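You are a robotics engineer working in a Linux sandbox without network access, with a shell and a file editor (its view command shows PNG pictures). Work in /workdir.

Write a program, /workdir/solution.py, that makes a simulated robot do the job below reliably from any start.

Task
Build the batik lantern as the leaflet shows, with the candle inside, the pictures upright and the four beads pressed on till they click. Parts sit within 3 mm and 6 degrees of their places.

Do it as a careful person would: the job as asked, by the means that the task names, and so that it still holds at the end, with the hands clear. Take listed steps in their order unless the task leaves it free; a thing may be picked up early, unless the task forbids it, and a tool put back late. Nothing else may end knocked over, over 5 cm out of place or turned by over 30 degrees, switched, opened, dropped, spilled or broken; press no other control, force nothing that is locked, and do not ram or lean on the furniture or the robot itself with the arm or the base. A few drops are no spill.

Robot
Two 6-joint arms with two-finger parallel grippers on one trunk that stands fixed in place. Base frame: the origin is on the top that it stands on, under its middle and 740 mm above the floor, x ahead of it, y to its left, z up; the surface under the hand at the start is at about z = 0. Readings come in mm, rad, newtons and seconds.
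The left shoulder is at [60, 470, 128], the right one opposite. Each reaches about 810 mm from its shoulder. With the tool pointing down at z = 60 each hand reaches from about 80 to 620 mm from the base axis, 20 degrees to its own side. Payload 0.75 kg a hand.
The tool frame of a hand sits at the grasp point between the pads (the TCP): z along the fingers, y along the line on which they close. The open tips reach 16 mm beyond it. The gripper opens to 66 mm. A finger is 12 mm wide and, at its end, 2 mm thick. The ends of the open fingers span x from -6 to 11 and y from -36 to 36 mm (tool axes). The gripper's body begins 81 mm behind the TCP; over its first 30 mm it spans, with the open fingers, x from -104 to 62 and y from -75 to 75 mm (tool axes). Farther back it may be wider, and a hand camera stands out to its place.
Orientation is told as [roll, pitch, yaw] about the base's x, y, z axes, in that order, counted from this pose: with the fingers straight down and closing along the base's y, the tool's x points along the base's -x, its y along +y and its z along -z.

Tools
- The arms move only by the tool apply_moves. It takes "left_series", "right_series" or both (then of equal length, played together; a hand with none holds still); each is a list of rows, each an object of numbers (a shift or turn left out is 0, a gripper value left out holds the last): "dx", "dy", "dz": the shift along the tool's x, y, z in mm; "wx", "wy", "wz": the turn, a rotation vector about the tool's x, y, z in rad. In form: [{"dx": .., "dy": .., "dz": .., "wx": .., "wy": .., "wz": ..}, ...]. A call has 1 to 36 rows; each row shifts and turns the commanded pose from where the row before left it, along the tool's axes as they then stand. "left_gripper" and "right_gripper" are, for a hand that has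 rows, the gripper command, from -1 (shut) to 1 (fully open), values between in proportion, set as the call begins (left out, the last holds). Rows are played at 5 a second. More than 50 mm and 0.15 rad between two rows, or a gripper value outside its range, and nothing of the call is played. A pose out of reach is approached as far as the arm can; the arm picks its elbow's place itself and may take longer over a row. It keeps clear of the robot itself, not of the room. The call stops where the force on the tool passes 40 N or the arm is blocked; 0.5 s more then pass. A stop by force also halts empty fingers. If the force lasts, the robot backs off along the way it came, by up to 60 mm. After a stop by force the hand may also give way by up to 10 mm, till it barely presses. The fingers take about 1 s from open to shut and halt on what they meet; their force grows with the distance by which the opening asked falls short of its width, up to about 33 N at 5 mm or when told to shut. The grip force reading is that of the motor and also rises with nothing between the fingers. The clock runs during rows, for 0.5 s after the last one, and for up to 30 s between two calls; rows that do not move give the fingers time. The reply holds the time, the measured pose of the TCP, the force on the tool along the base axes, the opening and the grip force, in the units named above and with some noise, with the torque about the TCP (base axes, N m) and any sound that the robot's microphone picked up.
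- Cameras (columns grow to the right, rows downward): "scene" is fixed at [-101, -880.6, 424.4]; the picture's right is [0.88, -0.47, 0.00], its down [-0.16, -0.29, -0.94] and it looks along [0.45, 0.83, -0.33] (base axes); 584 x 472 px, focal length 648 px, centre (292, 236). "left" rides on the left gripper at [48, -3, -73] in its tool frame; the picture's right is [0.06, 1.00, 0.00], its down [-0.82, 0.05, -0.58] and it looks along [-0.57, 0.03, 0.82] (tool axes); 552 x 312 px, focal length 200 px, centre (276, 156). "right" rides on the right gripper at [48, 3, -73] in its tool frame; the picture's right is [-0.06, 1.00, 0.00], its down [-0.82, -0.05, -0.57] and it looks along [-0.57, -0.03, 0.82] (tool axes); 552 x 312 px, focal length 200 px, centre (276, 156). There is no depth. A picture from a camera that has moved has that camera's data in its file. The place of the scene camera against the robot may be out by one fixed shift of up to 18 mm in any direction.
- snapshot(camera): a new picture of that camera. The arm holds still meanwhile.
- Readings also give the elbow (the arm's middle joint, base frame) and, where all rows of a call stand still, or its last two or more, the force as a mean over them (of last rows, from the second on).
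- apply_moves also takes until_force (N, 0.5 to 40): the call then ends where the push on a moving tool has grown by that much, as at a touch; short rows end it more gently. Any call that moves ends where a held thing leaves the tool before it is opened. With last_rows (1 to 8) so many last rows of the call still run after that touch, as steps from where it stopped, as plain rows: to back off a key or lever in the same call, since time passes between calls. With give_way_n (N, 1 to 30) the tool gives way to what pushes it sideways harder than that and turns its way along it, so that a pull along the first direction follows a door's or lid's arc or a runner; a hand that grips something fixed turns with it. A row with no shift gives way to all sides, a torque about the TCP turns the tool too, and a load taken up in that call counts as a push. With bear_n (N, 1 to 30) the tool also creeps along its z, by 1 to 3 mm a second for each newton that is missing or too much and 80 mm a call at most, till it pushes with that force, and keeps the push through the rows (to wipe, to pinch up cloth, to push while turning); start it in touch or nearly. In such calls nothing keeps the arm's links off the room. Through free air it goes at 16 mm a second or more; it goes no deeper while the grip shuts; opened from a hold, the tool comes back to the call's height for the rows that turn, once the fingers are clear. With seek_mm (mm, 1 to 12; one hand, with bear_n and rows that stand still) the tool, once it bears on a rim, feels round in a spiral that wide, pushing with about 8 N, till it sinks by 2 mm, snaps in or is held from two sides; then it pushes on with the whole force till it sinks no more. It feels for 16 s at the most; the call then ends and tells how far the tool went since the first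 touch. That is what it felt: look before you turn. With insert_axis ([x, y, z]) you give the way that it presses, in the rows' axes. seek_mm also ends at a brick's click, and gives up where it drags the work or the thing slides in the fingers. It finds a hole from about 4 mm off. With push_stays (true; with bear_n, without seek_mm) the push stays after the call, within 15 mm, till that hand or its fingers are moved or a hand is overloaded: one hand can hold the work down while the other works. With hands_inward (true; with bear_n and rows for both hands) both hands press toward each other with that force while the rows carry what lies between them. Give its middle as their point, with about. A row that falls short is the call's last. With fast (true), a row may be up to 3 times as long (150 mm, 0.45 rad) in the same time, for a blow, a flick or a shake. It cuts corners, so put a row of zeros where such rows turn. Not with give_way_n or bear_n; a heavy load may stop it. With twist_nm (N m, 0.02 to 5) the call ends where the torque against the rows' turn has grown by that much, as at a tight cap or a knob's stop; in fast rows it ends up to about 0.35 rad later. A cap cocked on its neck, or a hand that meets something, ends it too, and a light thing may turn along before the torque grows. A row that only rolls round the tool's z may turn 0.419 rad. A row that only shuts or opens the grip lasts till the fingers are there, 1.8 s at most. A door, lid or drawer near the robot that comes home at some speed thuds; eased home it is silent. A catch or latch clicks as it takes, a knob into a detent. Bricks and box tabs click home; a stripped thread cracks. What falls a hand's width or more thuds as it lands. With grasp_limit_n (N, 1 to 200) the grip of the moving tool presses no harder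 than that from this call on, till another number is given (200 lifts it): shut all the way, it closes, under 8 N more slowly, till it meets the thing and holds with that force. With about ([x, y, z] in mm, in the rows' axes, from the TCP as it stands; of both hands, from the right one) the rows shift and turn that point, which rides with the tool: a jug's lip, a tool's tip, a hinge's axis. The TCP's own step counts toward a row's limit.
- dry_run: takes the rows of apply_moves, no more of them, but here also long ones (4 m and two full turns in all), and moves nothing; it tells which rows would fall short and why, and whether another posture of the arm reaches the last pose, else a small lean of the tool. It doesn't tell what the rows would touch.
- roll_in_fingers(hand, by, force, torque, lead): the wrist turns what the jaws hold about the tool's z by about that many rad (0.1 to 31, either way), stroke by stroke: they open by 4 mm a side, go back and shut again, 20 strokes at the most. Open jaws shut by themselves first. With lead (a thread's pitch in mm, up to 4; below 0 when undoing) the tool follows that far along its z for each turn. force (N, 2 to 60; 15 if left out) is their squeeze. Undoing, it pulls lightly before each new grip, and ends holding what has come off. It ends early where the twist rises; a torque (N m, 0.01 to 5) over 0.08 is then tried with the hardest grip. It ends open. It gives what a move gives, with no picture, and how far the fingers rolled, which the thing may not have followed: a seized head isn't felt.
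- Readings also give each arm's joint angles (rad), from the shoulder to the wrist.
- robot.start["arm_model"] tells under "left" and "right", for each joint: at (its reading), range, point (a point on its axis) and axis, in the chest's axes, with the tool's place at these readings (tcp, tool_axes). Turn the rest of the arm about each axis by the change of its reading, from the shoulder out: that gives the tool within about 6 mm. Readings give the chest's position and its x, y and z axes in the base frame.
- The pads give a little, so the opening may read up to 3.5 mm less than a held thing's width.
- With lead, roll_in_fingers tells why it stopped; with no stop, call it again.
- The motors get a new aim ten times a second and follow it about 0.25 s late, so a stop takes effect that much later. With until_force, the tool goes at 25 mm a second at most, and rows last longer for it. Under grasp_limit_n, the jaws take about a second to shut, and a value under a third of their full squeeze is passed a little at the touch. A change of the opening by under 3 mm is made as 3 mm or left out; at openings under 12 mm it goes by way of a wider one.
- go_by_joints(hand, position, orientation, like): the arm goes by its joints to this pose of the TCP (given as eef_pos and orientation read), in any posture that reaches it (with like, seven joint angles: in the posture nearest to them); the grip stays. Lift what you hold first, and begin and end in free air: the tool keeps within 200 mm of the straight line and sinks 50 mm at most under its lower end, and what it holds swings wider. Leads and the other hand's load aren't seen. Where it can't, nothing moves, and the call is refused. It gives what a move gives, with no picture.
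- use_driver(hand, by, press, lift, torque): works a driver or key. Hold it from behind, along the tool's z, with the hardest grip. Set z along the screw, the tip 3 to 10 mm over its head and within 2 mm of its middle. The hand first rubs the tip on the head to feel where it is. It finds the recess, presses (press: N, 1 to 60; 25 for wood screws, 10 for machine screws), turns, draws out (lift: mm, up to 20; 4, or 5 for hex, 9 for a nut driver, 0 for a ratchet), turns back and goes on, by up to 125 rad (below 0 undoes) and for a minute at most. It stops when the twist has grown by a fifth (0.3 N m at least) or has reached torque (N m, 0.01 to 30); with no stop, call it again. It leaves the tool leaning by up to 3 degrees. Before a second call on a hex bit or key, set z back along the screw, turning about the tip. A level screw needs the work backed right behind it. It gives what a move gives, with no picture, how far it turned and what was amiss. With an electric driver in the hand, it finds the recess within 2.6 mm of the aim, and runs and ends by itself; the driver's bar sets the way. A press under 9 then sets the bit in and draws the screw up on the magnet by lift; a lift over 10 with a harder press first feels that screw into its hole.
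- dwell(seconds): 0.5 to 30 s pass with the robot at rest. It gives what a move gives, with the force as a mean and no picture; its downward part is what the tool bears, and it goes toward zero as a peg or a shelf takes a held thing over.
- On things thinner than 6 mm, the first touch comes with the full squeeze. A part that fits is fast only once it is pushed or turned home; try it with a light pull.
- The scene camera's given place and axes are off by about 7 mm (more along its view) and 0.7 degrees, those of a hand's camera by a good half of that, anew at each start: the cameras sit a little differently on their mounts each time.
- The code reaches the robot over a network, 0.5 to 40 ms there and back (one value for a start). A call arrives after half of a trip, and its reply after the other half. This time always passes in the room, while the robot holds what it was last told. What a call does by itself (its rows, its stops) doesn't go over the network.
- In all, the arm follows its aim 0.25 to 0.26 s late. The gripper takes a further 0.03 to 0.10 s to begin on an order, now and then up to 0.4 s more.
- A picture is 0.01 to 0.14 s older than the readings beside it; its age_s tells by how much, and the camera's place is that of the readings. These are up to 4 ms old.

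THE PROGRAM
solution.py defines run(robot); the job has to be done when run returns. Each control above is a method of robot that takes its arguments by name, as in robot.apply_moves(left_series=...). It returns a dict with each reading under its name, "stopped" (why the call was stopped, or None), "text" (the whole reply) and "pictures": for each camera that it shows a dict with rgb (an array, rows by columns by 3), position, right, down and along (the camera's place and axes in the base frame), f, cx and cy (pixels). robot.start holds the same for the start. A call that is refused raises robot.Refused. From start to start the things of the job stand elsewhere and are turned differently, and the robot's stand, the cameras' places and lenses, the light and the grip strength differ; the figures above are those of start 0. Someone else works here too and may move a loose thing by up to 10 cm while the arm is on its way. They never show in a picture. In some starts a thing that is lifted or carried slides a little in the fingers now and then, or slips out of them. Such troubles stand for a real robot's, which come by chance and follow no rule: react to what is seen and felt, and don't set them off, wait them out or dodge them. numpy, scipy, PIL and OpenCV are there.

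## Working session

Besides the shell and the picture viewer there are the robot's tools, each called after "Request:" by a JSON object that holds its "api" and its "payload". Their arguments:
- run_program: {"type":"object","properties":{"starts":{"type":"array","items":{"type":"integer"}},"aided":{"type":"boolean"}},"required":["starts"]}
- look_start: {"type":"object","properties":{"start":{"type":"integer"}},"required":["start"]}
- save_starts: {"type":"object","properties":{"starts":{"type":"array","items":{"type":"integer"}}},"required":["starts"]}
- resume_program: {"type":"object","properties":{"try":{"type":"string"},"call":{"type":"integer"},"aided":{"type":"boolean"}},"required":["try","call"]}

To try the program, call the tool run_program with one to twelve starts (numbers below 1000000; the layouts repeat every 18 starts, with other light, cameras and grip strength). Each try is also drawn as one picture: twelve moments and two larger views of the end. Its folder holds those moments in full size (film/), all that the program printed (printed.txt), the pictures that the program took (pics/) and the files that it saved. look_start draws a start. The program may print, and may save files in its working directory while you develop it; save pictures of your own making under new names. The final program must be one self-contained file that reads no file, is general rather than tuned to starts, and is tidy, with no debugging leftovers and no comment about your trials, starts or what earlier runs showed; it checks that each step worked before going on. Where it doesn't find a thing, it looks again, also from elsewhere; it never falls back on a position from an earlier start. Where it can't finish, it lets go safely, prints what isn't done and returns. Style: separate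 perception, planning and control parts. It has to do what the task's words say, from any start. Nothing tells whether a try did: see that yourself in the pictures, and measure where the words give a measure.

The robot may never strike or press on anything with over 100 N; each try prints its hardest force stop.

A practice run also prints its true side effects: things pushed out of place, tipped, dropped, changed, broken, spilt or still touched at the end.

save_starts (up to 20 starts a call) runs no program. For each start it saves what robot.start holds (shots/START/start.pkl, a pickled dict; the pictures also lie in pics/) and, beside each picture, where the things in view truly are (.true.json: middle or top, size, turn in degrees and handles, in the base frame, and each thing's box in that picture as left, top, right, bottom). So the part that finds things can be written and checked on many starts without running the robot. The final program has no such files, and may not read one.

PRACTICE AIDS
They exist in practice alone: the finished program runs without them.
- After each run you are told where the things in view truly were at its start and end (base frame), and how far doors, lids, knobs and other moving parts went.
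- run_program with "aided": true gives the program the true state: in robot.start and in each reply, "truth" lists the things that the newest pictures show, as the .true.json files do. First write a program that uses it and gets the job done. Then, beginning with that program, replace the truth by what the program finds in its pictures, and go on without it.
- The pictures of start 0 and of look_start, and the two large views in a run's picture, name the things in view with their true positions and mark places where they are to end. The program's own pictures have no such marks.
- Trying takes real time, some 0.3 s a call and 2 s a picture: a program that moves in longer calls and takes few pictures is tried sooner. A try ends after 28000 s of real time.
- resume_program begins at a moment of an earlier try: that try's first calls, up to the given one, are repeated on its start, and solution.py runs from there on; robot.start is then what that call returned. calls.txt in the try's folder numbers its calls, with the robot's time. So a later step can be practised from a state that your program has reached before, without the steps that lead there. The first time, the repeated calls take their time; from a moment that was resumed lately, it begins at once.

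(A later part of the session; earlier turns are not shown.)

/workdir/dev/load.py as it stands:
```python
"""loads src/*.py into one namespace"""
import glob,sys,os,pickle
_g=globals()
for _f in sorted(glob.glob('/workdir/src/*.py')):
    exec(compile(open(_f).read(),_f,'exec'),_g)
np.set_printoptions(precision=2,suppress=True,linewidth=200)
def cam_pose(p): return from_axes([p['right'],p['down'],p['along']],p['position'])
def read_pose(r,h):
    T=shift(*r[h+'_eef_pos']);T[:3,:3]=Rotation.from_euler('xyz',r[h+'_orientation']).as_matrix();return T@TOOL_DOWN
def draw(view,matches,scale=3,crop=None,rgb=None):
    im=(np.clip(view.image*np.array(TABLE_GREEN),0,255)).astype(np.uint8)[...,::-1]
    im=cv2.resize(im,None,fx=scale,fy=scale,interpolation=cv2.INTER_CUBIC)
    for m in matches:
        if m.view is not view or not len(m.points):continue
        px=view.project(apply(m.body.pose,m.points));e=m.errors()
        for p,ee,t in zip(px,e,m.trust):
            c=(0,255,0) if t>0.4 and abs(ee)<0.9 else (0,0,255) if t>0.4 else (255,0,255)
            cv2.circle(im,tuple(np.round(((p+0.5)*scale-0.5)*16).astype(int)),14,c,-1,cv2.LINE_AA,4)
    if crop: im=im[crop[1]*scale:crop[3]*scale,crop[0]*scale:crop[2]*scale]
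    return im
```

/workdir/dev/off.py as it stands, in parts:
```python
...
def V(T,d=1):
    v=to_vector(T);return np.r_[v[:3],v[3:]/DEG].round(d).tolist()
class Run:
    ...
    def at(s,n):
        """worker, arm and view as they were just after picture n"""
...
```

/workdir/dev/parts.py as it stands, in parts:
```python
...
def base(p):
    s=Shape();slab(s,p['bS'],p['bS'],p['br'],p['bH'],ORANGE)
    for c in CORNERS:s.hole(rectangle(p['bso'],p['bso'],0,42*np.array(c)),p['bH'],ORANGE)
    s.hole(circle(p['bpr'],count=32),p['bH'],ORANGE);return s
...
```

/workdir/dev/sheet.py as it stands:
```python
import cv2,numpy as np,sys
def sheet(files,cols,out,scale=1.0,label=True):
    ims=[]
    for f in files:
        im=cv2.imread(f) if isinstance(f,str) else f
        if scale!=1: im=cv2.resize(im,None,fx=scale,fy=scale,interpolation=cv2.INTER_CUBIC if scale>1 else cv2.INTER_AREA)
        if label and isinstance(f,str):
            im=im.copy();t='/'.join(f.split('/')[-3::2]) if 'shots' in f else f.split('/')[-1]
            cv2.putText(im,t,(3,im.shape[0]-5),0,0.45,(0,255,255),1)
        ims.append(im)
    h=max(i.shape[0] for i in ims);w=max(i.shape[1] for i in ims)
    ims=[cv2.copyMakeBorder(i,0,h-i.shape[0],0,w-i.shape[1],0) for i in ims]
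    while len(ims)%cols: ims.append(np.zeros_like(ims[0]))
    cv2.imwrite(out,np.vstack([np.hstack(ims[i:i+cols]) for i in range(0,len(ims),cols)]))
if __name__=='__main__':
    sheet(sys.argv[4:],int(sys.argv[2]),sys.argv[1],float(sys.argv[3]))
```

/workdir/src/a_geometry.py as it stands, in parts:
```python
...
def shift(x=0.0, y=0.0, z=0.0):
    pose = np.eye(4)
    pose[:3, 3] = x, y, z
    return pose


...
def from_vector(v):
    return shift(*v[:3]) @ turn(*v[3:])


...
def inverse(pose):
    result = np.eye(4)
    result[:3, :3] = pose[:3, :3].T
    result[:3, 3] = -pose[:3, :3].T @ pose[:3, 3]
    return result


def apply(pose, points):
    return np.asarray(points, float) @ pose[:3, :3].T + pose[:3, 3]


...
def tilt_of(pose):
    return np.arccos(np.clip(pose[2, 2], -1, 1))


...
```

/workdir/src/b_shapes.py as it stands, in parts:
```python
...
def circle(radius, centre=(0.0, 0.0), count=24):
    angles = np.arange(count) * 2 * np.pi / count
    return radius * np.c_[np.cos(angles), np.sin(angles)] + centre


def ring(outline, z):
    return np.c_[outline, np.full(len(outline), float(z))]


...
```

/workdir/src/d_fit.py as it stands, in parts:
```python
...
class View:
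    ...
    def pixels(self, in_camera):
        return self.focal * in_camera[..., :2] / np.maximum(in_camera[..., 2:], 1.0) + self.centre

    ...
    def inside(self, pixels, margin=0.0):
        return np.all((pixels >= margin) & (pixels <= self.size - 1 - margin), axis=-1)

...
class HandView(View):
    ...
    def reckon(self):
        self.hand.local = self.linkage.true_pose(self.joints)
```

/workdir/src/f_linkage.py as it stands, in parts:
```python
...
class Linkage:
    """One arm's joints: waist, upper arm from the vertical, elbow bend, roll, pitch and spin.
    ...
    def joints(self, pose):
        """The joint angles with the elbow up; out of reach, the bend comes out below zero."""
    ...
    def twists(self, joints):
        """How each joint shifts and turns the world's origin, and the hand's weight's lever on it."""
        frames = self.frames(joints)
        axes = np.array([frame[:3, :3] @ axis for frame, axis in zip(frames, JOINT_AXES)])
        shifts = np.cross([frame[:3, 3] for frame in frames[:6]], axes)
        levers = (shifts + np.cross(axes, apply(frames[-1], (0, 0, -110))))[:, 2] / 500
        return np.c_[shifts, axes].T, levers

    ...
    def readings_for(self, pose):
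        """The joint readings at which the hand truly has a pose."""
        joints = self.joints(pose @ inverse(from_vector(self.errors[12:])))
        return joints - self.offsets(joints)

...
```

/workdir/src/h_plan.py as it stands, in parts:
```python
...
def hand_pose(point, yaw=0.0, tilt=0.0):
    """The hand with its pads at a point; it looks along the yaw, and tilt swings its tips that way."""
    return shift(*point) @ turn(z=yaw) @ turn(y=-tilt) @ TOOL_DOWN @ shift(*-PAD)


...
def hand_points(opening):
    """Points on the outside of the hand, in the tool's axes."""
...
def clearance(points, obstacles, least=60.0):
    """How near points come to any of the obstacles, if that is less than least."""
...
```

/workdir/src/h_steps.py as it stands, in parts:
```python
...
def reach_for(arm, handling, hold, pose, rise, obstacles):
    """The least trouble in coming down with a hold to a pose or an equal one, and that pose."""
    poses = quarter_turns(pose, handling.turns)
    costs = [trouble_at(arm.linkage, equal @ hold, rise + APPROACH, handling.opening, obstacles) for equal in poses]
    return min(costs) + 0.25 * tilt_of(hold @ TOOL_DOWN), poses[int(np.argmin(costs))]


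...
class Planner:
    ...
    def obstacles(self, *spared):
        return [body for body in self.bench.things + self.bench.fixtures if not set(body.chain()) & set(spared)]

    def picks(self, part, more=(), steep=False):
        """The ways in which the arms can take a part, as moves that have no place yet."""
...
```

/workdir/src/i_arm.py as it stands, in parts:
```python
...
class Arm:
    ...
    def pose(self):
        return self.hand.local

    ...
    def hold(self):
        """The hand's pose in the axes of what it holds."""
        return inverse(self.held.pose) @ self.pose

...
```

```bash
cd /workdir/dev; export OMP_NUM_THREADS=1 OPENBLAS_NUM_THREADS=1; grep TAKE ../runs/028_start14/trace.txt | tail -3; grep -h "TAKE bead.*-> \[2[3-7]" ../runs/028*/trace.txt | cut -c1-90; python - <<'EOF'
from off import *
r=Run('028_start14');W,a,v=r.at(473);P=W.planner;base=W.bench.one('base')
bs=[b for b in W.bench.all('bead') if b.parent is None]
for b in bs:print(V(b.pose)[:2],[(m.arm.side[0],round(tilt_of(m.hold@TOOL_DOWN)/DEG),round(m.cost,1)) for m in P.picks(b)])
H=HANDLING['bead']
for pl in STEPS['bead']:
    print(V(base.pose@pl)[:2],[(k.side[0],round(tilt_of(h@TOOL_DOWN)/DEG),round(reach_for(k,H,h,base.pose@pl,H.rim,P.obstacles(*W.bench.all('bead')))[0],1)) for k in W.arms for h in H.holds])
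EOF
```

```text
364 TAKE roof right cost 0.3 tilt 0 [248.0, -297.0] -> [191.0, -24.0]
387 TAKE bead left cost 0.9 tilt 0 [381.0, 103.0] -> [134.0, -8.0]
432 TAKE bead left cost 1.1 tilt 12 [398.0, 236.0] -> [176.0, -81.0]
574 TAKE bead left cost 1.1 tilt 12 [94.0, 158.0] -> [243.0, -36.0]
613 TAKE bead left cost 1.1 tilt 12 [350.0, 127.0] -> [238.0, -35.0]
494 TAKE bead right cost 1.0 tilt 0 [394.0, -79.0] -> [236.0, -67.0]
449 TAKE bead left cost 1.1 tilt 12 [409.0, 273.0] -> [238.0, -36.0]
531 TAKE bead left cost 1.2 tilt 12 [489.0, 166.0] -> [262.0, -38.0]
586 TAKE bead left cost 1.1 tilt 12 [269.0, 240.0] -> [244.0, -37.0]
563 TAKE bead left cost 1.2 tilt 12 [383.0, 387.0] -> [246.0, -50.0]
502 TAKE bead right cost 1.0 tilt 0 [347.0, -113.0] -> [245.0, -31.0]
600 TAKE bead left cost 1.2 tilt 12 [150.0, 150.0] -> [246.0, -37.0]
519 TAKE bead right cost 0.9 tilt 0 [200.0, -200.0] -> [242.0, -35.0]
495 TAKE bead left cost 1.4 tilt 24 [362.0, 351.0] -> [265.0, -79.0]
[88.1, 104.9] [('l', 0, np.float64(0.4)), ('l', 12, np.float64(0.4)), ('l', 24, np.float64(0.4)), ('l', 34, np.float64(0.4)), ('r', 0, np.float64(0.7)), ('r', 12, np.float64(0.4)), ('r', 24, np.float64(0.9))]
[84.6, 350.6] []
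[132.5, -9.0] [('l', 0, np.float64(0.8)), ('l', 12, np.float64(0.9)), ('l', 24, np.float64(1.1)), ('l', 34, np.float64(1.2)), ('r', 0, np.float64(0.8)), ('r', 12, np.float64(0.9)), ('r', 24, np.float64(1.1)), ('r', 34, np.float64(1.2))]
[175.4, -81.2] [('l', 0, np.float64(inf)), ('l', 12, np.float64(0.9)), ('l', 24, np.float64(1.1)), ('l', 34, np.float64(1.2)), ('r', 0, np.float64(0.7)), ('r', 12, np.float64(0.9)), ('r', 24, np.float64(1.1)), ('r', 34, np.float64(1.2))]
[247.6, -38.4] [('l', 0, np.float64(2.1)), ('l', 12, np.float64(0.9)), ('l', 24, np.float64(1.1)), ('l', 34, np.float64(1.2)), ('r', 0, np.float64(0.8)), ('r', 12, np.float64(0.9)), ('r', 24, np.float64(1.1)), ('r', 34, np.float64(1.2))]
[204.8, 33.9] [('l', 0, np.float64(0.7)), ('l', 12, np.float64(0.9)), ('l', 24, np.float64(1.1)), ('l', 34, np.float64(1.2)), ('r', 0, np.float64(0.8)), ('r', 12, np.float64(0.9)), ('r', 24, np.float64(1.1)), ('r', 34, np.float64(1.2))]
```

```bash
cd /workdir/dev; export OMP_NUM_THREADS=1 OPENBLAS_NUM_THREADS=1; python - <<'EOF'
from off import *
r=Run('028_start14');W,a,v=r.at(473);P=W.planner;L=W.arms[0].linkage
b=[b for b in W.bench.all('bead') if b.parent is None][1];H=HANDLING['bead'];print(L.lengths)
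for t in (-24,-12,0,12,24,34,44,52):
    o=[]
    for yaw in range(0,360,45):
        p=b.pose@hand_pose((0,0,11.5),yaw*DEG,t*DEG);j=L.readings_for(p);j2=L.readings_for(shift(z=39)@p)
        bad=[i for i in range(6) if not(JOINT_LOW[i]<min(j[i],j2[i]) and max(j[i],j2[i])<JOINT_HIGH[i])]
        o.append('%s/%3.0f'%(bad or '   ',clearance(apply(p,hand_points(36)),P.obstacles(b))))
    print(t,' '.join(o))
ims=[]
for n in [n for n in r.S if n<26]:
    w,k,u=r.at(n);k.linkage.errors=L.errors;u.camera.local=W.arms[0].mount;u.reckon();s=apply(inverse(u.camera.pose),(60,440,30))
    if s[2]>50 and u.inside(u.pixels(s),20):
        im=np.clip(u.image*np.array(TABLE_GREEN)*1.5,0,255).astype(np.uint8)[...,::-1];im=cv2.resize(im,None,fx=1.4,fy=1.4)
        for R,z in ((102,0),(102,20),(62,20),(62,175)):
            s=apply(inverse(u.camera.pose),ring(circle(R,(60,470)),z))
            if s[:,2].min()>20:cv2.polylines(im,[(u.pixels(s)*1.4).round().astype(np.int32)],True,(0,255,255),1)
        ims.append(im)
print(len(ims));sheet(ims[:2]+[cv2.imread('/workdir/shots/14/pics/000_scene.png')],2,'/workdir/v/a.png',0.9)
EOF
```

```text
[  0.   305.85 300.04   0.     0.   199.72]
-24    /-16    /-21 [2]/-25 [2]/-24    /-18    / -7    / 11    / -2
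-12    /-18    /-23    /-24    /-24    /-18    /-22    / 12    / -2
0    /-18    /-24    /-24    /-25    /-18    /-22    / -1    /-19
12    /-18    /-21 [5]/-21    /-22    /-18    /-21    /-19    /-21
24    /-18    /-21 [5]/ -3    /-19    /-18    /-24 [2]/-25    /-24
34    /-18    /-22 [5]/ 11 [5]/ -2    /-18    /-23 [2]/-24 [2]/-23
44    /-18    / -5 [5]/ 11 [5]/ -1    /-13    /-24 [2]/-25 [2]/-24
52    /-18    / -1 [5]/ 11 [5]/ -1    / -9    /-24 [2, 5]/-24 [0, 2]/-24
3
```

View /workdir/v/a.png

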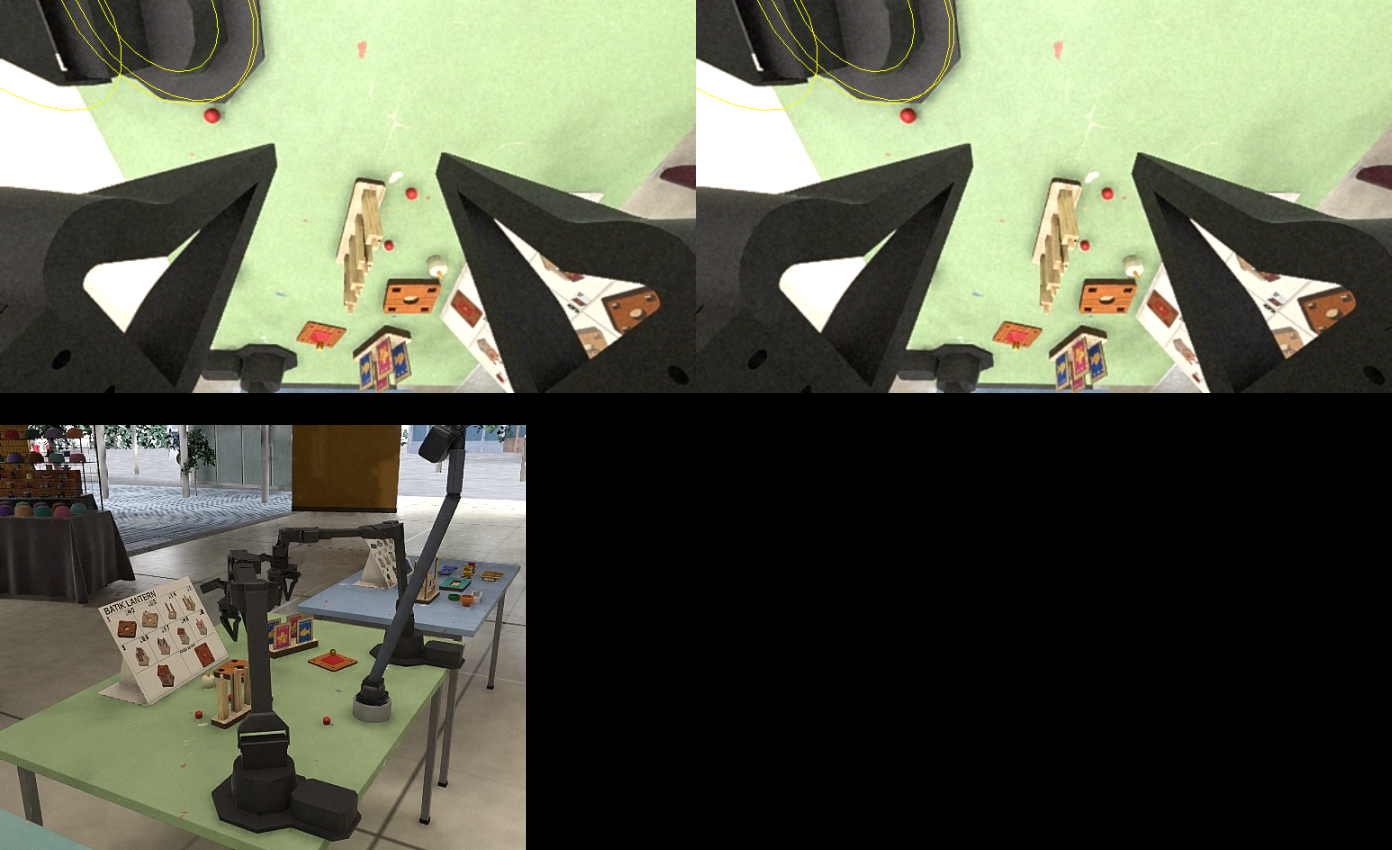

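```bash
cd /workdir; awk '$1>=190 && $1<=335' runs/028_start11/trace.txt | grep -v "look post" | cut -c1-200
```

```text
195   taken [3.2, 0.0, 11.8, 0.0, -0.2, 0.0] 19.3
198     seat [3.2, -0.0, 13.0, -0.5, -0.6, -0.1] q 0.90 n 359 err[5, -2, 1] tilt1
198     look base q 0.93 0.93 n 560 moved [-0.1, 0.3, 0.7, 0.0, 0.3, -0.1] err[5, -2, 0] tilt0
205     seat [3.2, -0.0, 13.0, -0.5, -0.7, -0.1] q 0.90 n 359 err[5, -3, 0] tilt1
205     look base q 0.96 0.96 n 587 moved [0.2, -0.4, -0.1, -0.1, 0.0, 0.0] err[5, -3, 0] tilt0
205    aligned True 5 [0.0, -0.1, -1.1, 0.1, -0.2, -0.1]
208    LOWER post h 12.4 free 2.5 [(-0.6, -1.5, 12.2, 2.5), (-0.7, -1.8, 12.2, 3.1), (-1.4, -2.4, 12.4, 7.2)]
210     seat [3.2, -0.0, 12.9, -0.3, -0.4, -0.1] q 0.89 n 360 err[5, -2, 0] tilt1
210     look base q 0.96 0.96 n 579 moved [0.3, 0.2, 0.4, -0.0, -0.1, -0.1] err[5, -2, 0] tilt0
215     seat [3.2, -0.0, 12.9, -0.3, -0.4, -0.2] q 0.90 n 360 err[5, -2, 0] tilt1
215     look base q 0.97 0.97 n 582 moved [-0.2, -0.1, -0.1, 0.0, 0.1, -0.1] err[5, -2, 0] tilt0
215    aligned True 3 [-0.1, 0.3, -1.7, 0.2, -0.1, 0.0]
221    LOWER post h -0.0 free 2.5 [(0.3, 1.4, 6.3, 2.8), (0.3, 1.3, 2.8, 0.7), (0.3, 1.6, 0.4, 2.3), (0.2, 1.6, -0.1, 3.5), (0.3, 1.1, 0.2, 6.7), (-0.2, 0.9, -0.0, 9.1)]
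225 TAKE post left cost 0.4 tilt 0 [179.0, 224.0] -> [238.0, -34.0]
235   taken [3.7, 0.0, 11.7, 0.0, 0.0, 0.0] 19.1
237     seat [3.5, -0.1, 11.2, 0.3, -0.3, -0.0] q 0.77 n 310 err[4, -3, 1] tilt0
237     look base q 0.98 0.98 n 227 moved [-0.4, -1.3, 0.6, 0.0, 0.2, 0.1] err[4, -3, 0] tilt0
241     seat [3.5, -0.1, 11.2, 0.3, -0.4, 0.1] q 0.77 n 310 err[4, -2, 0] tilt0
241     look base q 0.98 0.98 n 237 moved [0.0, -0.2, 0.0, 0.3, -0.0, -0.2] err[3, -4, 0] tilt0
250    aligned True 11 [-1.5, 0.9, 1.9, 0.2, 0.2, 0.0]
252    LOWER post h 11.8 free 2.5 [(-3.2, 3.1, 14.1, 2.5), (-3.2, 3.1, 11.8, 10.9)]
254     seat [3.5, -0.1, 11.1, -0.3, -0.3, 0.1] q 0.79 n 310 err[4, -3, 0] tilt0
254     look base q 0.98 0.98 n 222 moved [-0.1, -0.1, 0.1, -0.4, 0.1, 0.2] err[4, -4, 0] tilt0
259     seat [3.5, -0.1, 11.1, -0.3, -0.3, 0.1] q 0.78 n 310 err[5, -3, 0] tilt0
259     look base q 0.98 0.98 n 236 moved [0.1, 0.0, 0.1, 0.2, -0.0, -0.0] err[3, -4, 0] tilt0
261     seat [3.5, -0.1, 11.1, -0.3, -0.3, 0.1] q 0.78 n 310 err[4, -2, 0] tilt0
261     look base q 0.98 0.98 n 227 moved [0.1, 0.1, -0.1, 0.0, -0.1, -0.0] err[3, -4, 0] tilt0
263     seat [3.5, -0.1, 11.1, -0.3, -0.3, 0.0] q 0.77 n 310 err[4, -2, 0] tilt0
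263     look base q 0.98 0.98 n 227 moved [-0.0, 0.0, 0.1, 0.0, -0.0, -0.1] err[3, -4, 0] tilt0
263    aligned True 7 [0.2, 0.4, -0.6, 0.0, -0.4, -0.1]
264    LOWER post h 11.9 free 2.5 [(-1.6, 1.8, 11.9, 10.5)]
266     seat [3.5, -0.1, 11.1, -0.3, -0.5, -0.0] q 0.77 n 310 err[4, -3, 0] tilt0
266     look base q 0.98 0.98 n 221 moved [0.1, -0.1, -0.2, -0.0, 0.1, -0.0] err[4, -4, 0] tilt0
270     seat [3.5, -0.1, 11.1, -0.3, -0.5, -0.0] q 0.77 n 308 err[4, -2, 1] tilt0
270     look base q 0.98 0.98 n 226 moved [-0.3, 0.0, 0.1, 0.1, 0.0, 0.1] err[3, -4, 0] tilt0
276     seat [3.5, -0.1, 11.1, -0.3, -0.5, -0.0] q 0.77 n 309 err[4, -3, 0] tilt0
276     look base q 0.98 0.98 n 226 moved [0.1, -0.5, 0.0, -0.1, -0.1, 0.0] err[3, -4, 0] tilt0
276    aligned True 8 [0.1, -0.5, 0.1, -0.2, 0.0, 0.1]
277    LOWER post h 12.4 free 2.5 [(1.1, 1.2, 12.4, 9.6)]
279     seat [3.5, -0.1, 11.1, -0.4, -0.5, -0.0] q 0.79 n 310 err[4, -3, 0] tilt0
279     look base q 0.97 0.97 n 232 moved [-0.2, 0.4, -0.3, 0.0, 0.0, -0.1] err[3, -4, 0] tilt0
285     seat [3.5, -0.1, 11.1, -0.4, -0.5, -0.1] q 0.77 n 308 err[4, -3, 0] tilt0
285     look base q 0.97 0.97 n 235 moved [0.1, 0.1, 0.0, 0.1, -0.0, 0.0] err[3, -4, 0] tilt0
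285    aligned True 4 [-0.1, 0.4, -0.1, 0.2, 0.0, -0.2]
291    LOWER post h 0.2 free 2.5 [(-1.4, 0.0, 12.0, 2.1), (-1.0, 0.2, 9.5, 2.7), (-0.6, -0.2, 6.4, 2.2), (-0.4, -0.2, 2.2, 2.6), (-0.5, -0.5, 0.3, 5.7), (-1.1, -0.3, 0.2, 11.6)]
295 TAKE post left cost 0.3 tilt 0 [165.0, 278.0] -> [178.0, 25.0]
305   taken [3.9, 0.0, 11.6, 0.0, -0.1, 0.0] 19.3
307     seat [3.8, 0.1, 11.7, -0.3, -0.5, -0.4] q 0.67 n 229 err[4, -2, 1] tilt0
307     look base q 0.94 0.94 n 593 moved [-0.1, 1.8, 0.7, 0.1, 0.4, 0.3] err[5, -2, 0] tilt0
314     seat [3.8, 0.1, 11.7, -0.3, -0.5, -0.4] q 0.70 n 229 err[4, -2, 0] tilt0
314     look base q 0.96 0.96 n 613 moved [-0.1, -0.2, -0.3, -0.2, -0.2, -0.0] err[5, -1, 0] tilt0
314    aligned True 5 [-0.5, 0.2, -0.3, -0.1, 0.2, -0.2]
316    LOWER post h 12.2 free 2.5 [(-1.3, 2.3, 12.2, 3.8), (-1.4, 2.3, 12.2, 11.2)]
318     seat [3.8, 0.1, 11.6, -0.3, -0.5, -0.5] q 0.67 n 229 err[5, -2, 0] tilt0
318     look base q 0.96 0.96 n 576 moved [0.3, 0.0, 0.1, 0.0, 0.1, 0.0] err[5, -2, 0] tilt0
323     seat [3.8, 0.1, 11.7, -0.2, -0.6, -0.5] q 0.70 n 229 err[5, -2, 1] tilt0
323     look base q 0.97 0.97 n 606 moved [0.1, -0.0, 0.2, -0.0, -0.1, -0.0] err[5, -2, 0] tilt0
323    aligned True 2 [-0.5, 0.4, 0.8, 0.0, -0.1, -0.1]
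328    LOWER post h -0.1 free 2.5 [(-0.2, -0.1, 10.2, 2.7), (-0.0, 0.3, 4.7, 2.6), (-0.3, 0.6, 2.9, 2.5), (-0.3, 0.9, 1.2, 2.4), (0.1, 0.6, -0.1, 8.2)]
332 TAKE flower pane right cost 0.5 tilt 6 [275.0, -312.0] -> [149.0, -64.0]
```

```bash
cd /workdir/dev; export OMP_NUM_THREADS=1 OPENBLAS_NUM_THREADS=1; cat > t29.py <<'EOF'
from off import *
def data(name):
    r=Run(name);st=r.L[0][2];out={}
    for side in('left','right'):
        L=Linkage(st,side);C=read_pose(st,side);j0=L.joints(C);rows=[]
        for n,(nm,k,q) in enumerate(r.L):
            if nm!='apply_moves' or side+'_series' not in k:continue
            c0=L.joints(C);cs=[c0]
            for row in k[side+'_series']:
                C=C@from_vector([row.get(x,0) for x in ROW_KEYS])
                if row:cs.append(L.joints(C))
            P=read_pose(q,side);j=L.joints(P);F=q.get(side+'_mean force',q[side+'_contact_force'])
            bad=bool(q['stopped']) or 'out of reach' in q['text']
            rows.append(np.r_[n,L.joints(C),j0,j,L.twists(j)[1],F[2],bad,len(cs)-1,q[side+'_opening']])
            if bad:C=P
            j0=j
        out[side]=np.array(rows)
    return out
if __name__=='__main__':
    A={}
    for s in (3,6,7,8,9,10,11,12,13,14,15,16):
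        A[s]=data('028_start%d'%s)
        for side,D in A[s].items():
            c,j0,j,lev=D[:,1:7],D[:,7:13],D[:,13:19],D[:,19:25];e=c-j;d=j-j0;o=[]
            for i in range(6):
                ok=(np.abs(d[1:,i])>0.0008)&(np.abs(d[:-1,i])>0.0008)&(np.abs(d[1:]).max(1)<0.08)&(np.abs(d[:-1]).max(1)<0.15)&(D[1:,25]<6)&(D[:-1,25]<6)
                rev=ok&(np.sign(d[1:,i])!=np.sign(d[:-1,i]));same=ok&~rev
                b=((e[1:,i]-e[:-1,i])*np.sign(d[1:,i]))*1000
                o.append('%4.1f±%3.1f(%3.1f)'%(np.median(b[rev]),1.48*np.median(np.abs(b[rev]-np.median(b[rev]))),1.48*np.median(np.abs(b[same]))))
            print(s,side[0],' '.join(o),'lev1 %.2f'%np.median(np.abs(lev[:,1])))
    pickle.dump(A,open('/tmp/fr.pkl','wb'))
EOF
python t29.py
```

```text
3 l  2.5±2.8(2.2) 37.6±7.6(3.5) 10.6±7.9(5.2)  0.5±2.6(4.3)  2.3±6.1(4.8) -0.4±4.2(3.4) lev1 0.98
3 r  2.9±2.7(2.3) 32.7±4.6(2.7)  5.9±6.7(4.2) -0.6±1.4(3.3)  0.2±4.3(4.5) -1.2±2.7(3.2) lev1 0.87
6 l  3.3±1.5(1.8) 33.2±4.2(3.1)  3.9±7.1(5.1)  0.2±2.6(3.4)  0.7±4.4(4.1)  3.0±4.0(3.3) lev1 0.91
6 r  3.7±1.4(1.5) 32.9±4.2(2.8)  9.1±7.9(4.0)  1.6±3.6(3.1)  0.7±4.8(4.1) -0.1±4.0(3.3) lev1 0.87
7 l  3.3±1.7(2.7) 37.4±5.2(3.9)  8.4±6.4(5.4)  0.9±3.3(3.9)  2.1±5.2(5.4) -0.8±3.0(3.8) lev1 0.97
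7 r  3.2±1.7(3.1) 33.9±3.3(1.9) 13.8±4.4(4.0)  0.5±3.8(1.9)  4.1±4.6(3.4)  1.9±3.0(3.6) lev1 0.85
8 l  3.3±1.4(1.9) 34.6±4.4(3.1)  8.1±6.1(3.9)  1.0±2.7(3.9)  2.6±4.1(4.9)  1.2±4.5(4.5) lev1 0.97
8 r  4.0±1.2(3.6) 32.0±8.4(2.0) 14.0±4.1(3.6) -0.2±3.2(2.2)  4.1±3.8(3.3)  1.1±4.2(4.4) lev1 0.87
9 l  3.8±2.0(2.2) 32.7±13.7(3.0)  8.8±8.0(4.5)  1.2±4.0(3.0)  2.6±4.5(5.3)  1.0±4.4(4.4) lev1 1.03
9 r  3.3±2.0(3.2) 30.3±11.2(2.4)  9.7±6.4(3.1)  2.2±3.3(3.9)  5.0±2.7(3.1)  2.5±3.6(3.1) lev1 0.80
10 l  3.7±1.4(2.8) 37.8±6.0(3.9)  6.3±8.1(5.8)  1.8±1.9(3.7) -0.3±5.0(4.8)  2.4±2.8(3.5) lev1 1.02
10 r  3.0±1.6(1.7) 33.8±6.9(2.9)  8.7±7.4(4.6)  0.9±2.5(2.2)  1.6±4.6(4.3)  2.0±3.6(3.2) lev1 0.86
11 l  2.9±1.8(2.1) 36.7±7.4(3.8)  8.5±9.9(5.1)  0.4±3.1(4.0)  3.6±6.4(4.8)  1.2±3.5(4.9) lev1 1.03
11 r  2.3±3.0(4.1) 30.6±5.6(3.2)  6.9±5.5(5.2) -0.5±3.6(3.7) -0.9±3.8(3.9)  1.0±4.5(4.2) lev1 0.85
12 l  2.8±1.6(2.7) 35.9±6.3(3.6)  8.4±6.2(4.5)  0.6±3.3(3.5)  2.1±6.3(4.3)  1.5±4.5(4.0) lev1 0.99
12 r  4.1±1.5(3.0) 34.2±7.6(2.9) 10.1±5.7(3.5)  0.9±2.7(3.4)  1.0±4.9(4.7)  1.8±3.5(4.6) lev1 0.88
13 l  3.3±1.7(2.2) 30.3±4.7(2.9) 11.7±3.9(4.8) -0.9±2.7(2.7)  2.9±4.9(3.5)  2.2±4.5(3.9) lev1 0.92
13 r  4.1±3.0(1.3) 35.6±2.9(1.8)  8.3±5.2(3.2)  1.3±2.2(3.6)  1.3±4.5(3.6)  2.2±4.6(2.9) lev1 0.86
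14 l  3.6±0.8(3.1) 36.1±3.9(2.6)  8.2±12.1(5.2)  0.3±3.2(4.6)  3.2±3.8(5.7)  1.0±4.3(4.9) lev1 0.97
14 r  3.7±1.1(2.1) 31.4±10.0(2.7) 13.3±4.0(4.6)  1.0±3.3(4.2)  2.3±4.0(4.1)  1.3±4.3(3.7) lev1 0.85
15 l  3.7±1.4(2.6) 35.7±7.9(3.1)  5.2±11.1(3.2)  0.4±2.4(2.7) -1.0±4.8(3.8)  2.0±3.7(2.8) lev1 0.98
15 r  3.2±1.6(2.6) 32.6±4.3(2.9)  9.5±3.0(4.7)  0.7±4.4(5.4) -0.2±3.6(4.3) -0.8±3.9(3.7) lev1 0.87
16 l  3.6±1.3(2.0) 35.9±5.6(2.6)  7.6±6.5(4.5)  0.8±3.2(3.0)  1.1±4.0(4.8)  1.9±4.3(4.8) lev1 0.97
16 r  3.7±2.0(2.6) 30.5±4.2(3.5)  8.4±5.5(5.8)  1.6±2.5(3.5)  1.7±3.7(5.0)  2.1±3.8(2.9) lev1 0.86
```

```bash
cd /workdir/dev; export OMP_NUM_THREADS=1 OPENBLAS_NUM_THREADS=1; cat > t30.py <<'EOF'
import pickle,numpy as np
np.set_printoptions(precision=1,suppress=True,linewidth=200)
A=pickle.load(open('/tmp/fr.pkl','rb'))
# chains of small free moves: e = cmd - joint, against the chain's mean, by the size and sign of the joint's own move
from collections import defaultdict
R=defaultdict(list)
for s in A:
  for side,D in A[s].items():
    c,j0,j=D[:,1:7],D[:,7:13],D[:,13:19];e=(c-j)*1000;d=(j-j0)*1000;dc=np.r_[np.zeros((1,6)),np.diff(c,axis=0)]*1000
    small=(np.abs(d).max(1)<80)&(D[:,25]<6)&(D[:,26]==0)
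    chain=np.cumsum(~small)
    for k in np.unique(chain):
        m=(chain==k)&small
        if m.sum()<7:continue
        for i in range(6):
            E=e[m,i];mid=(E.max()+E.min())/2
            for a,b,cc,w in zip(E-mid,d[m,i],dc[m,i],D[m,27]):R[i].append((a,b,cc,w,E.max()-E.min()))
for i in range(6):
    X=np.array(R[i]);o=[]
    for lo,hi in((0,0.4),(0.4,1.5),(1.5,3),(3,6),(6,12),(12,25),(25,80)):
        m=(np.abs(X[:,1])>=lo)&(np.abs(X[:,1])<hi);v=X[m,0]*np.sign(X[m,1] if lo else X[m,2])
        o.append('%g:%4.1f±%3.1f(%d)'%(lo,np.median(v),v.std(),m.sum()) if m.sum()>5 else '')
    print(i,'range %.1f'%np.median(X[:,4]),' '.join(o))
D=A[11]['left'];m=(D[:,0]>237)&(D[:,0]<266)
for r in D[m]:print(int(r[0]),'e',(r[1:7]-r[13:19])*1000,'d',(r[13:19]-r[7:13])*1000,r[25],int(r[27]))
EOF
python t30.py
```

```text
0 range 7.6 0: 1.7±2.3(604) 0.4: 2.1±2.5(770) 1.5: 2.0±1.6(406) 3: 1.6±1.7(279) 6: 2.5±2.0(89) 12: 3.2±1.8(24) 
1 range 43.8 0:18.5±15.4(236) 0.4:18.1±16.7(539) 1.5:18.8±8.1(381) 3:18.4±5.0(480) 6:17.6±4.0(371) 12:17.2±5.2(140) 25:17.7±6.0(29)
2 range 22.2 0: 6.1±6.2(89) 0.4: 3.8±7.8(163) 1.5: 5.8±8.3(166) 3: 6.2±6.1(257) 6: 5.5±5.9(423) 12: 3.9±5.7(496) 25: 3.0±6.2(582)
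3 range 8.5 0: 1.8±2.5(404) 0.4: 0.7±3.0(587) 1.5: 1.1±2.5(393) 3: 1.1±2.1(436) 6: 0.3±2.5(267) 12: 1.0±3.0(76) 25: 3.3±1.6(13)
4 range 14.8 0: 2.6±3.8(72) 0.4: 1.6±5.6(156) 1.5: 3.2±5.2(161) 3: 3.4±4.7(270) 6: 2.2±4.4(406) 12: 1.1±4.3(533) 25: 0.6±4.4(578)
5 range 10.8 0: 2.7±3.4(275) 0.4: 1.7±4.0(507) 1.5: 1.7±3.3(430) 3: 1.6±2.9(467) 6: 0.7±2.9(374) 12: 0.5±3.6(107) 25: 3.2±3.0(16)
238 e [  6.4 -21.8 -15.7  -9.8   7.7   0. ] d [  6.8  -9.6  17.7  -6.4 -10.7  -8.2] 1.16 1
239 e [  5.   19.8 -18.6  -9.6  11.    0.4] d [  1.8   0.9  31.3  -1.  -37.    7.9] 2.21 1
240 e [  0.7  14.6 -13.6 -10.    7.5  -6.2] d [-1.5  6.9  5.4  0.4 -8.7 -0.5] 2.67 1
242 e [ -0.2  13.8 -20.8  -7.8  14.1  -0.9] d [ -1.6   0.8 -12.2   5.7   3.   -9.6] -2.32 1
243 e [  2.5 -26.2  -1.5  -9.9   2.1   5.5] d [-3.3 -0.   0.3 -4.3 12.   1.8] -2.16 1
244 e [  4.5 -26.2   2.5  -5.4  -1.7   3.8] d [ 4.7 -1.1  1.3  1.  -2.3  3.6] 1.49 1
245 e [ -0.7 -25.4  -1.1  -3.3  -1.    0.7] d [-1.3 -0.8  8.  -2.1 -7.5  3.1] 1.21 1
246 e [ -1.  -24.8 -16.3  -8.4   2.9  -4.5] d [-0.3 -0.6 -0.   5.5 -5.5 -0.3] -1.11 1
247 e [ -0.4 -24.  -13.6  -7.6   7.3  -1.4] d [-1.1 -0.9 -3.9 -7.3  3.8 -5.7] -2.45 1
248 e [  5.1  15.3 -13.3  -5.5   8.5   4.5] d [-0.1  1.1 15.2  5.6 -1.2  0.6] 9.52 1
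249 e [  1.7  15.9 -32.3  -6.6  11.    1.4] d [ 3.8 -0.5 -4.1 -4.2 -2.5  4.1] -1.56 1
250 e [ -2.7  14.5 -22.1  -1.8   6.   -2.8] d [ -2.8   1.9 -16.4   1.9   4.6  -2.7] -1.99 1
251 e [ 1.6 13.4 -1.3 -5.1 -0.4  1.5] d [ -4.2   1.1   9.2   3.3 -18.4  -4.2] 2.49 1
252 e [ 5.7 11.2  1.  -8.  -2.2  7.2] d [ 1.   2.2  3.7 -1.8 -4.5 -0.5] 10.91 1
253 e [ 3.5  4.  -9.8 -8.1  4.8 -2.4] d [  2.1   7.2 -80.7   0.1  68.4   9.6] -2.93 3
255 e [  3.9 -32.2   0.5  -9.1  -3.2  -3.2] d [  1.3 -17.9  40.1   0.3 -16.1  -4.6] 0.98 1
256 e [  4.7 -33.1   5.8 -10.8  -6.9  -0.6] d [  0.2  -2.9  34.8   0.  -31.8  -2.6] 1.05 1
257 e [  2.7 -28.3  -4.9  -8.8   5.3   3.8] d [  2.9  -5.9  30.3  -3.8 -30.    0.7] 1.09 1
258 e [ -1.2  14.7 -18.6  -7.8  11.    1.9] d [-2.3  0.3 -6.   4.4  7.7  3.1] -1.42 1
260 e [ -2.4  14.4 -19.8  -6.4  14.4  -5.7] d [-0.4  5.1 -5.5 -1.4  3.1 -0.3] -2.27 1
262 e [-2.8  6.2 -6.5 -4.2  2.4 -9.6] d [ -0.8   8.2 -13.3   0.3  13.    1.8] -2.42 1
264 e [-1.1 13.8  5.5 -5.6 -4.  -5.1] d [ -1.7   1.7   7.    1.4 -15.5  -4.5] 10.54 1
265 e [  2.5 -33.7 -14.9  -7.2   6.3   0.7] d [ -3.6   5.7 -69.5   1.6  65.5  -5.7] -3.45 3
```

```bash
cd /workdir; python - <<'EOF'
import glob,re,numpy as np
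for f in sorted(glob.glob('runs/02[678]_start*/trace.txt'),key=lambda f:(int(f.split('start')[1].split('/')[0]),f)):
    o=[];last=None
    for l in open(f):
        w=l.split()
        if len(w)<2:continue
        if w[1]=='TAKE':kind=w[2]
        if w[1] in('taken','seat'):
            v=np.array(eval(re.search(r'\[.*?\]',l)[0]))
            if w[1]=='seat':
                d=v-last
                if np.abs(d[:3]).max()>(1.9 if first else 0.8) or np.abs(d[3:]).max()>1.5:o.append('%s:%s%s%s'%(w[0],kind[:4],'*' if first else '',d[[0,2,4]].round(1).tolist()))
            last=v;first=w[1]=='taken'
    print(f.split('/')[1],' '.join(o))
EOF
```

```text
027_start0 
026_start1 67:base*[0.2, 2.8, 0.1] 85:cand*[-1.9, 5.5, 3.0]
027_start2 282:flow*[0.6, 3.5, -0.2] 356:fish*[0.3, 3.9, -0.1] 491:roof*[0.4, 0.6, 0.1]
027_start3 315:flow*[-0.5, -2.1, 0.3] 410:fish[0.2, 8.9, 25.1] 654:fish[-0.4, 0.9, -0.8]
028_start3 374:fish[0.0, -0.2, 5.1] 417:roof*[-0.5, -2.1, 0.0]
027_start4 528:bead[0.7, -1.4, 0.0]
027_start5 198:post*[-0.2, 4.4, -0.4] 496:bead*[2.5, 0.0, 0.0]
026_start6 61:bead*[-0.4, -0.1, -12.0] 194:cand*[-0.9, 3.2, 2.5] 263:cand*[-0.5, 2.3, 1.6] 339:cand*[-1.4, 2.3, 2.4]
028_start6 474:bead[0.5, -1.0, 0.0]
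027_start7 
028_start7 365:flow*[1.1, 3.1, -0.0] 401:fish[0.7, 4.6, 0.1] 485:roof[0.1, -0.6, 3.0]
027_start8 101:cand*[-1.2, 2.4, 2.3] 235:flow*[0.3, 4.5, -0.3] 341:fish*[0.9, 3.7, -0.8]
028_start8 103:cand*[-0.9, 3.6, 2.3] 306:flow*[0.5, 2.2, 0.0]
028_start9 263:post*[-0.6, 2.1, -0.2]
028_start10 85:cand*[-0.8, 1.4, 2.0] 208:post[0.1, -0.3, 2.1] 288:flow[-0.6, -0.3, 1.6] 327:flow[0.1, -0.8, 0.6] 378:fish*[0.1, 4.9, -0.1]
027_start11 
028_start11 
028_start12 297:flow[-0.2, 0.9, -0.9] 382:fish[0.0, 0.9, -1.6]
028_start13 360:roof*[1.5, -0.1, 0.4]
028_start14 
028_start15 
028_start16 311:flow*[1.0, 2.5, -0.4]
```

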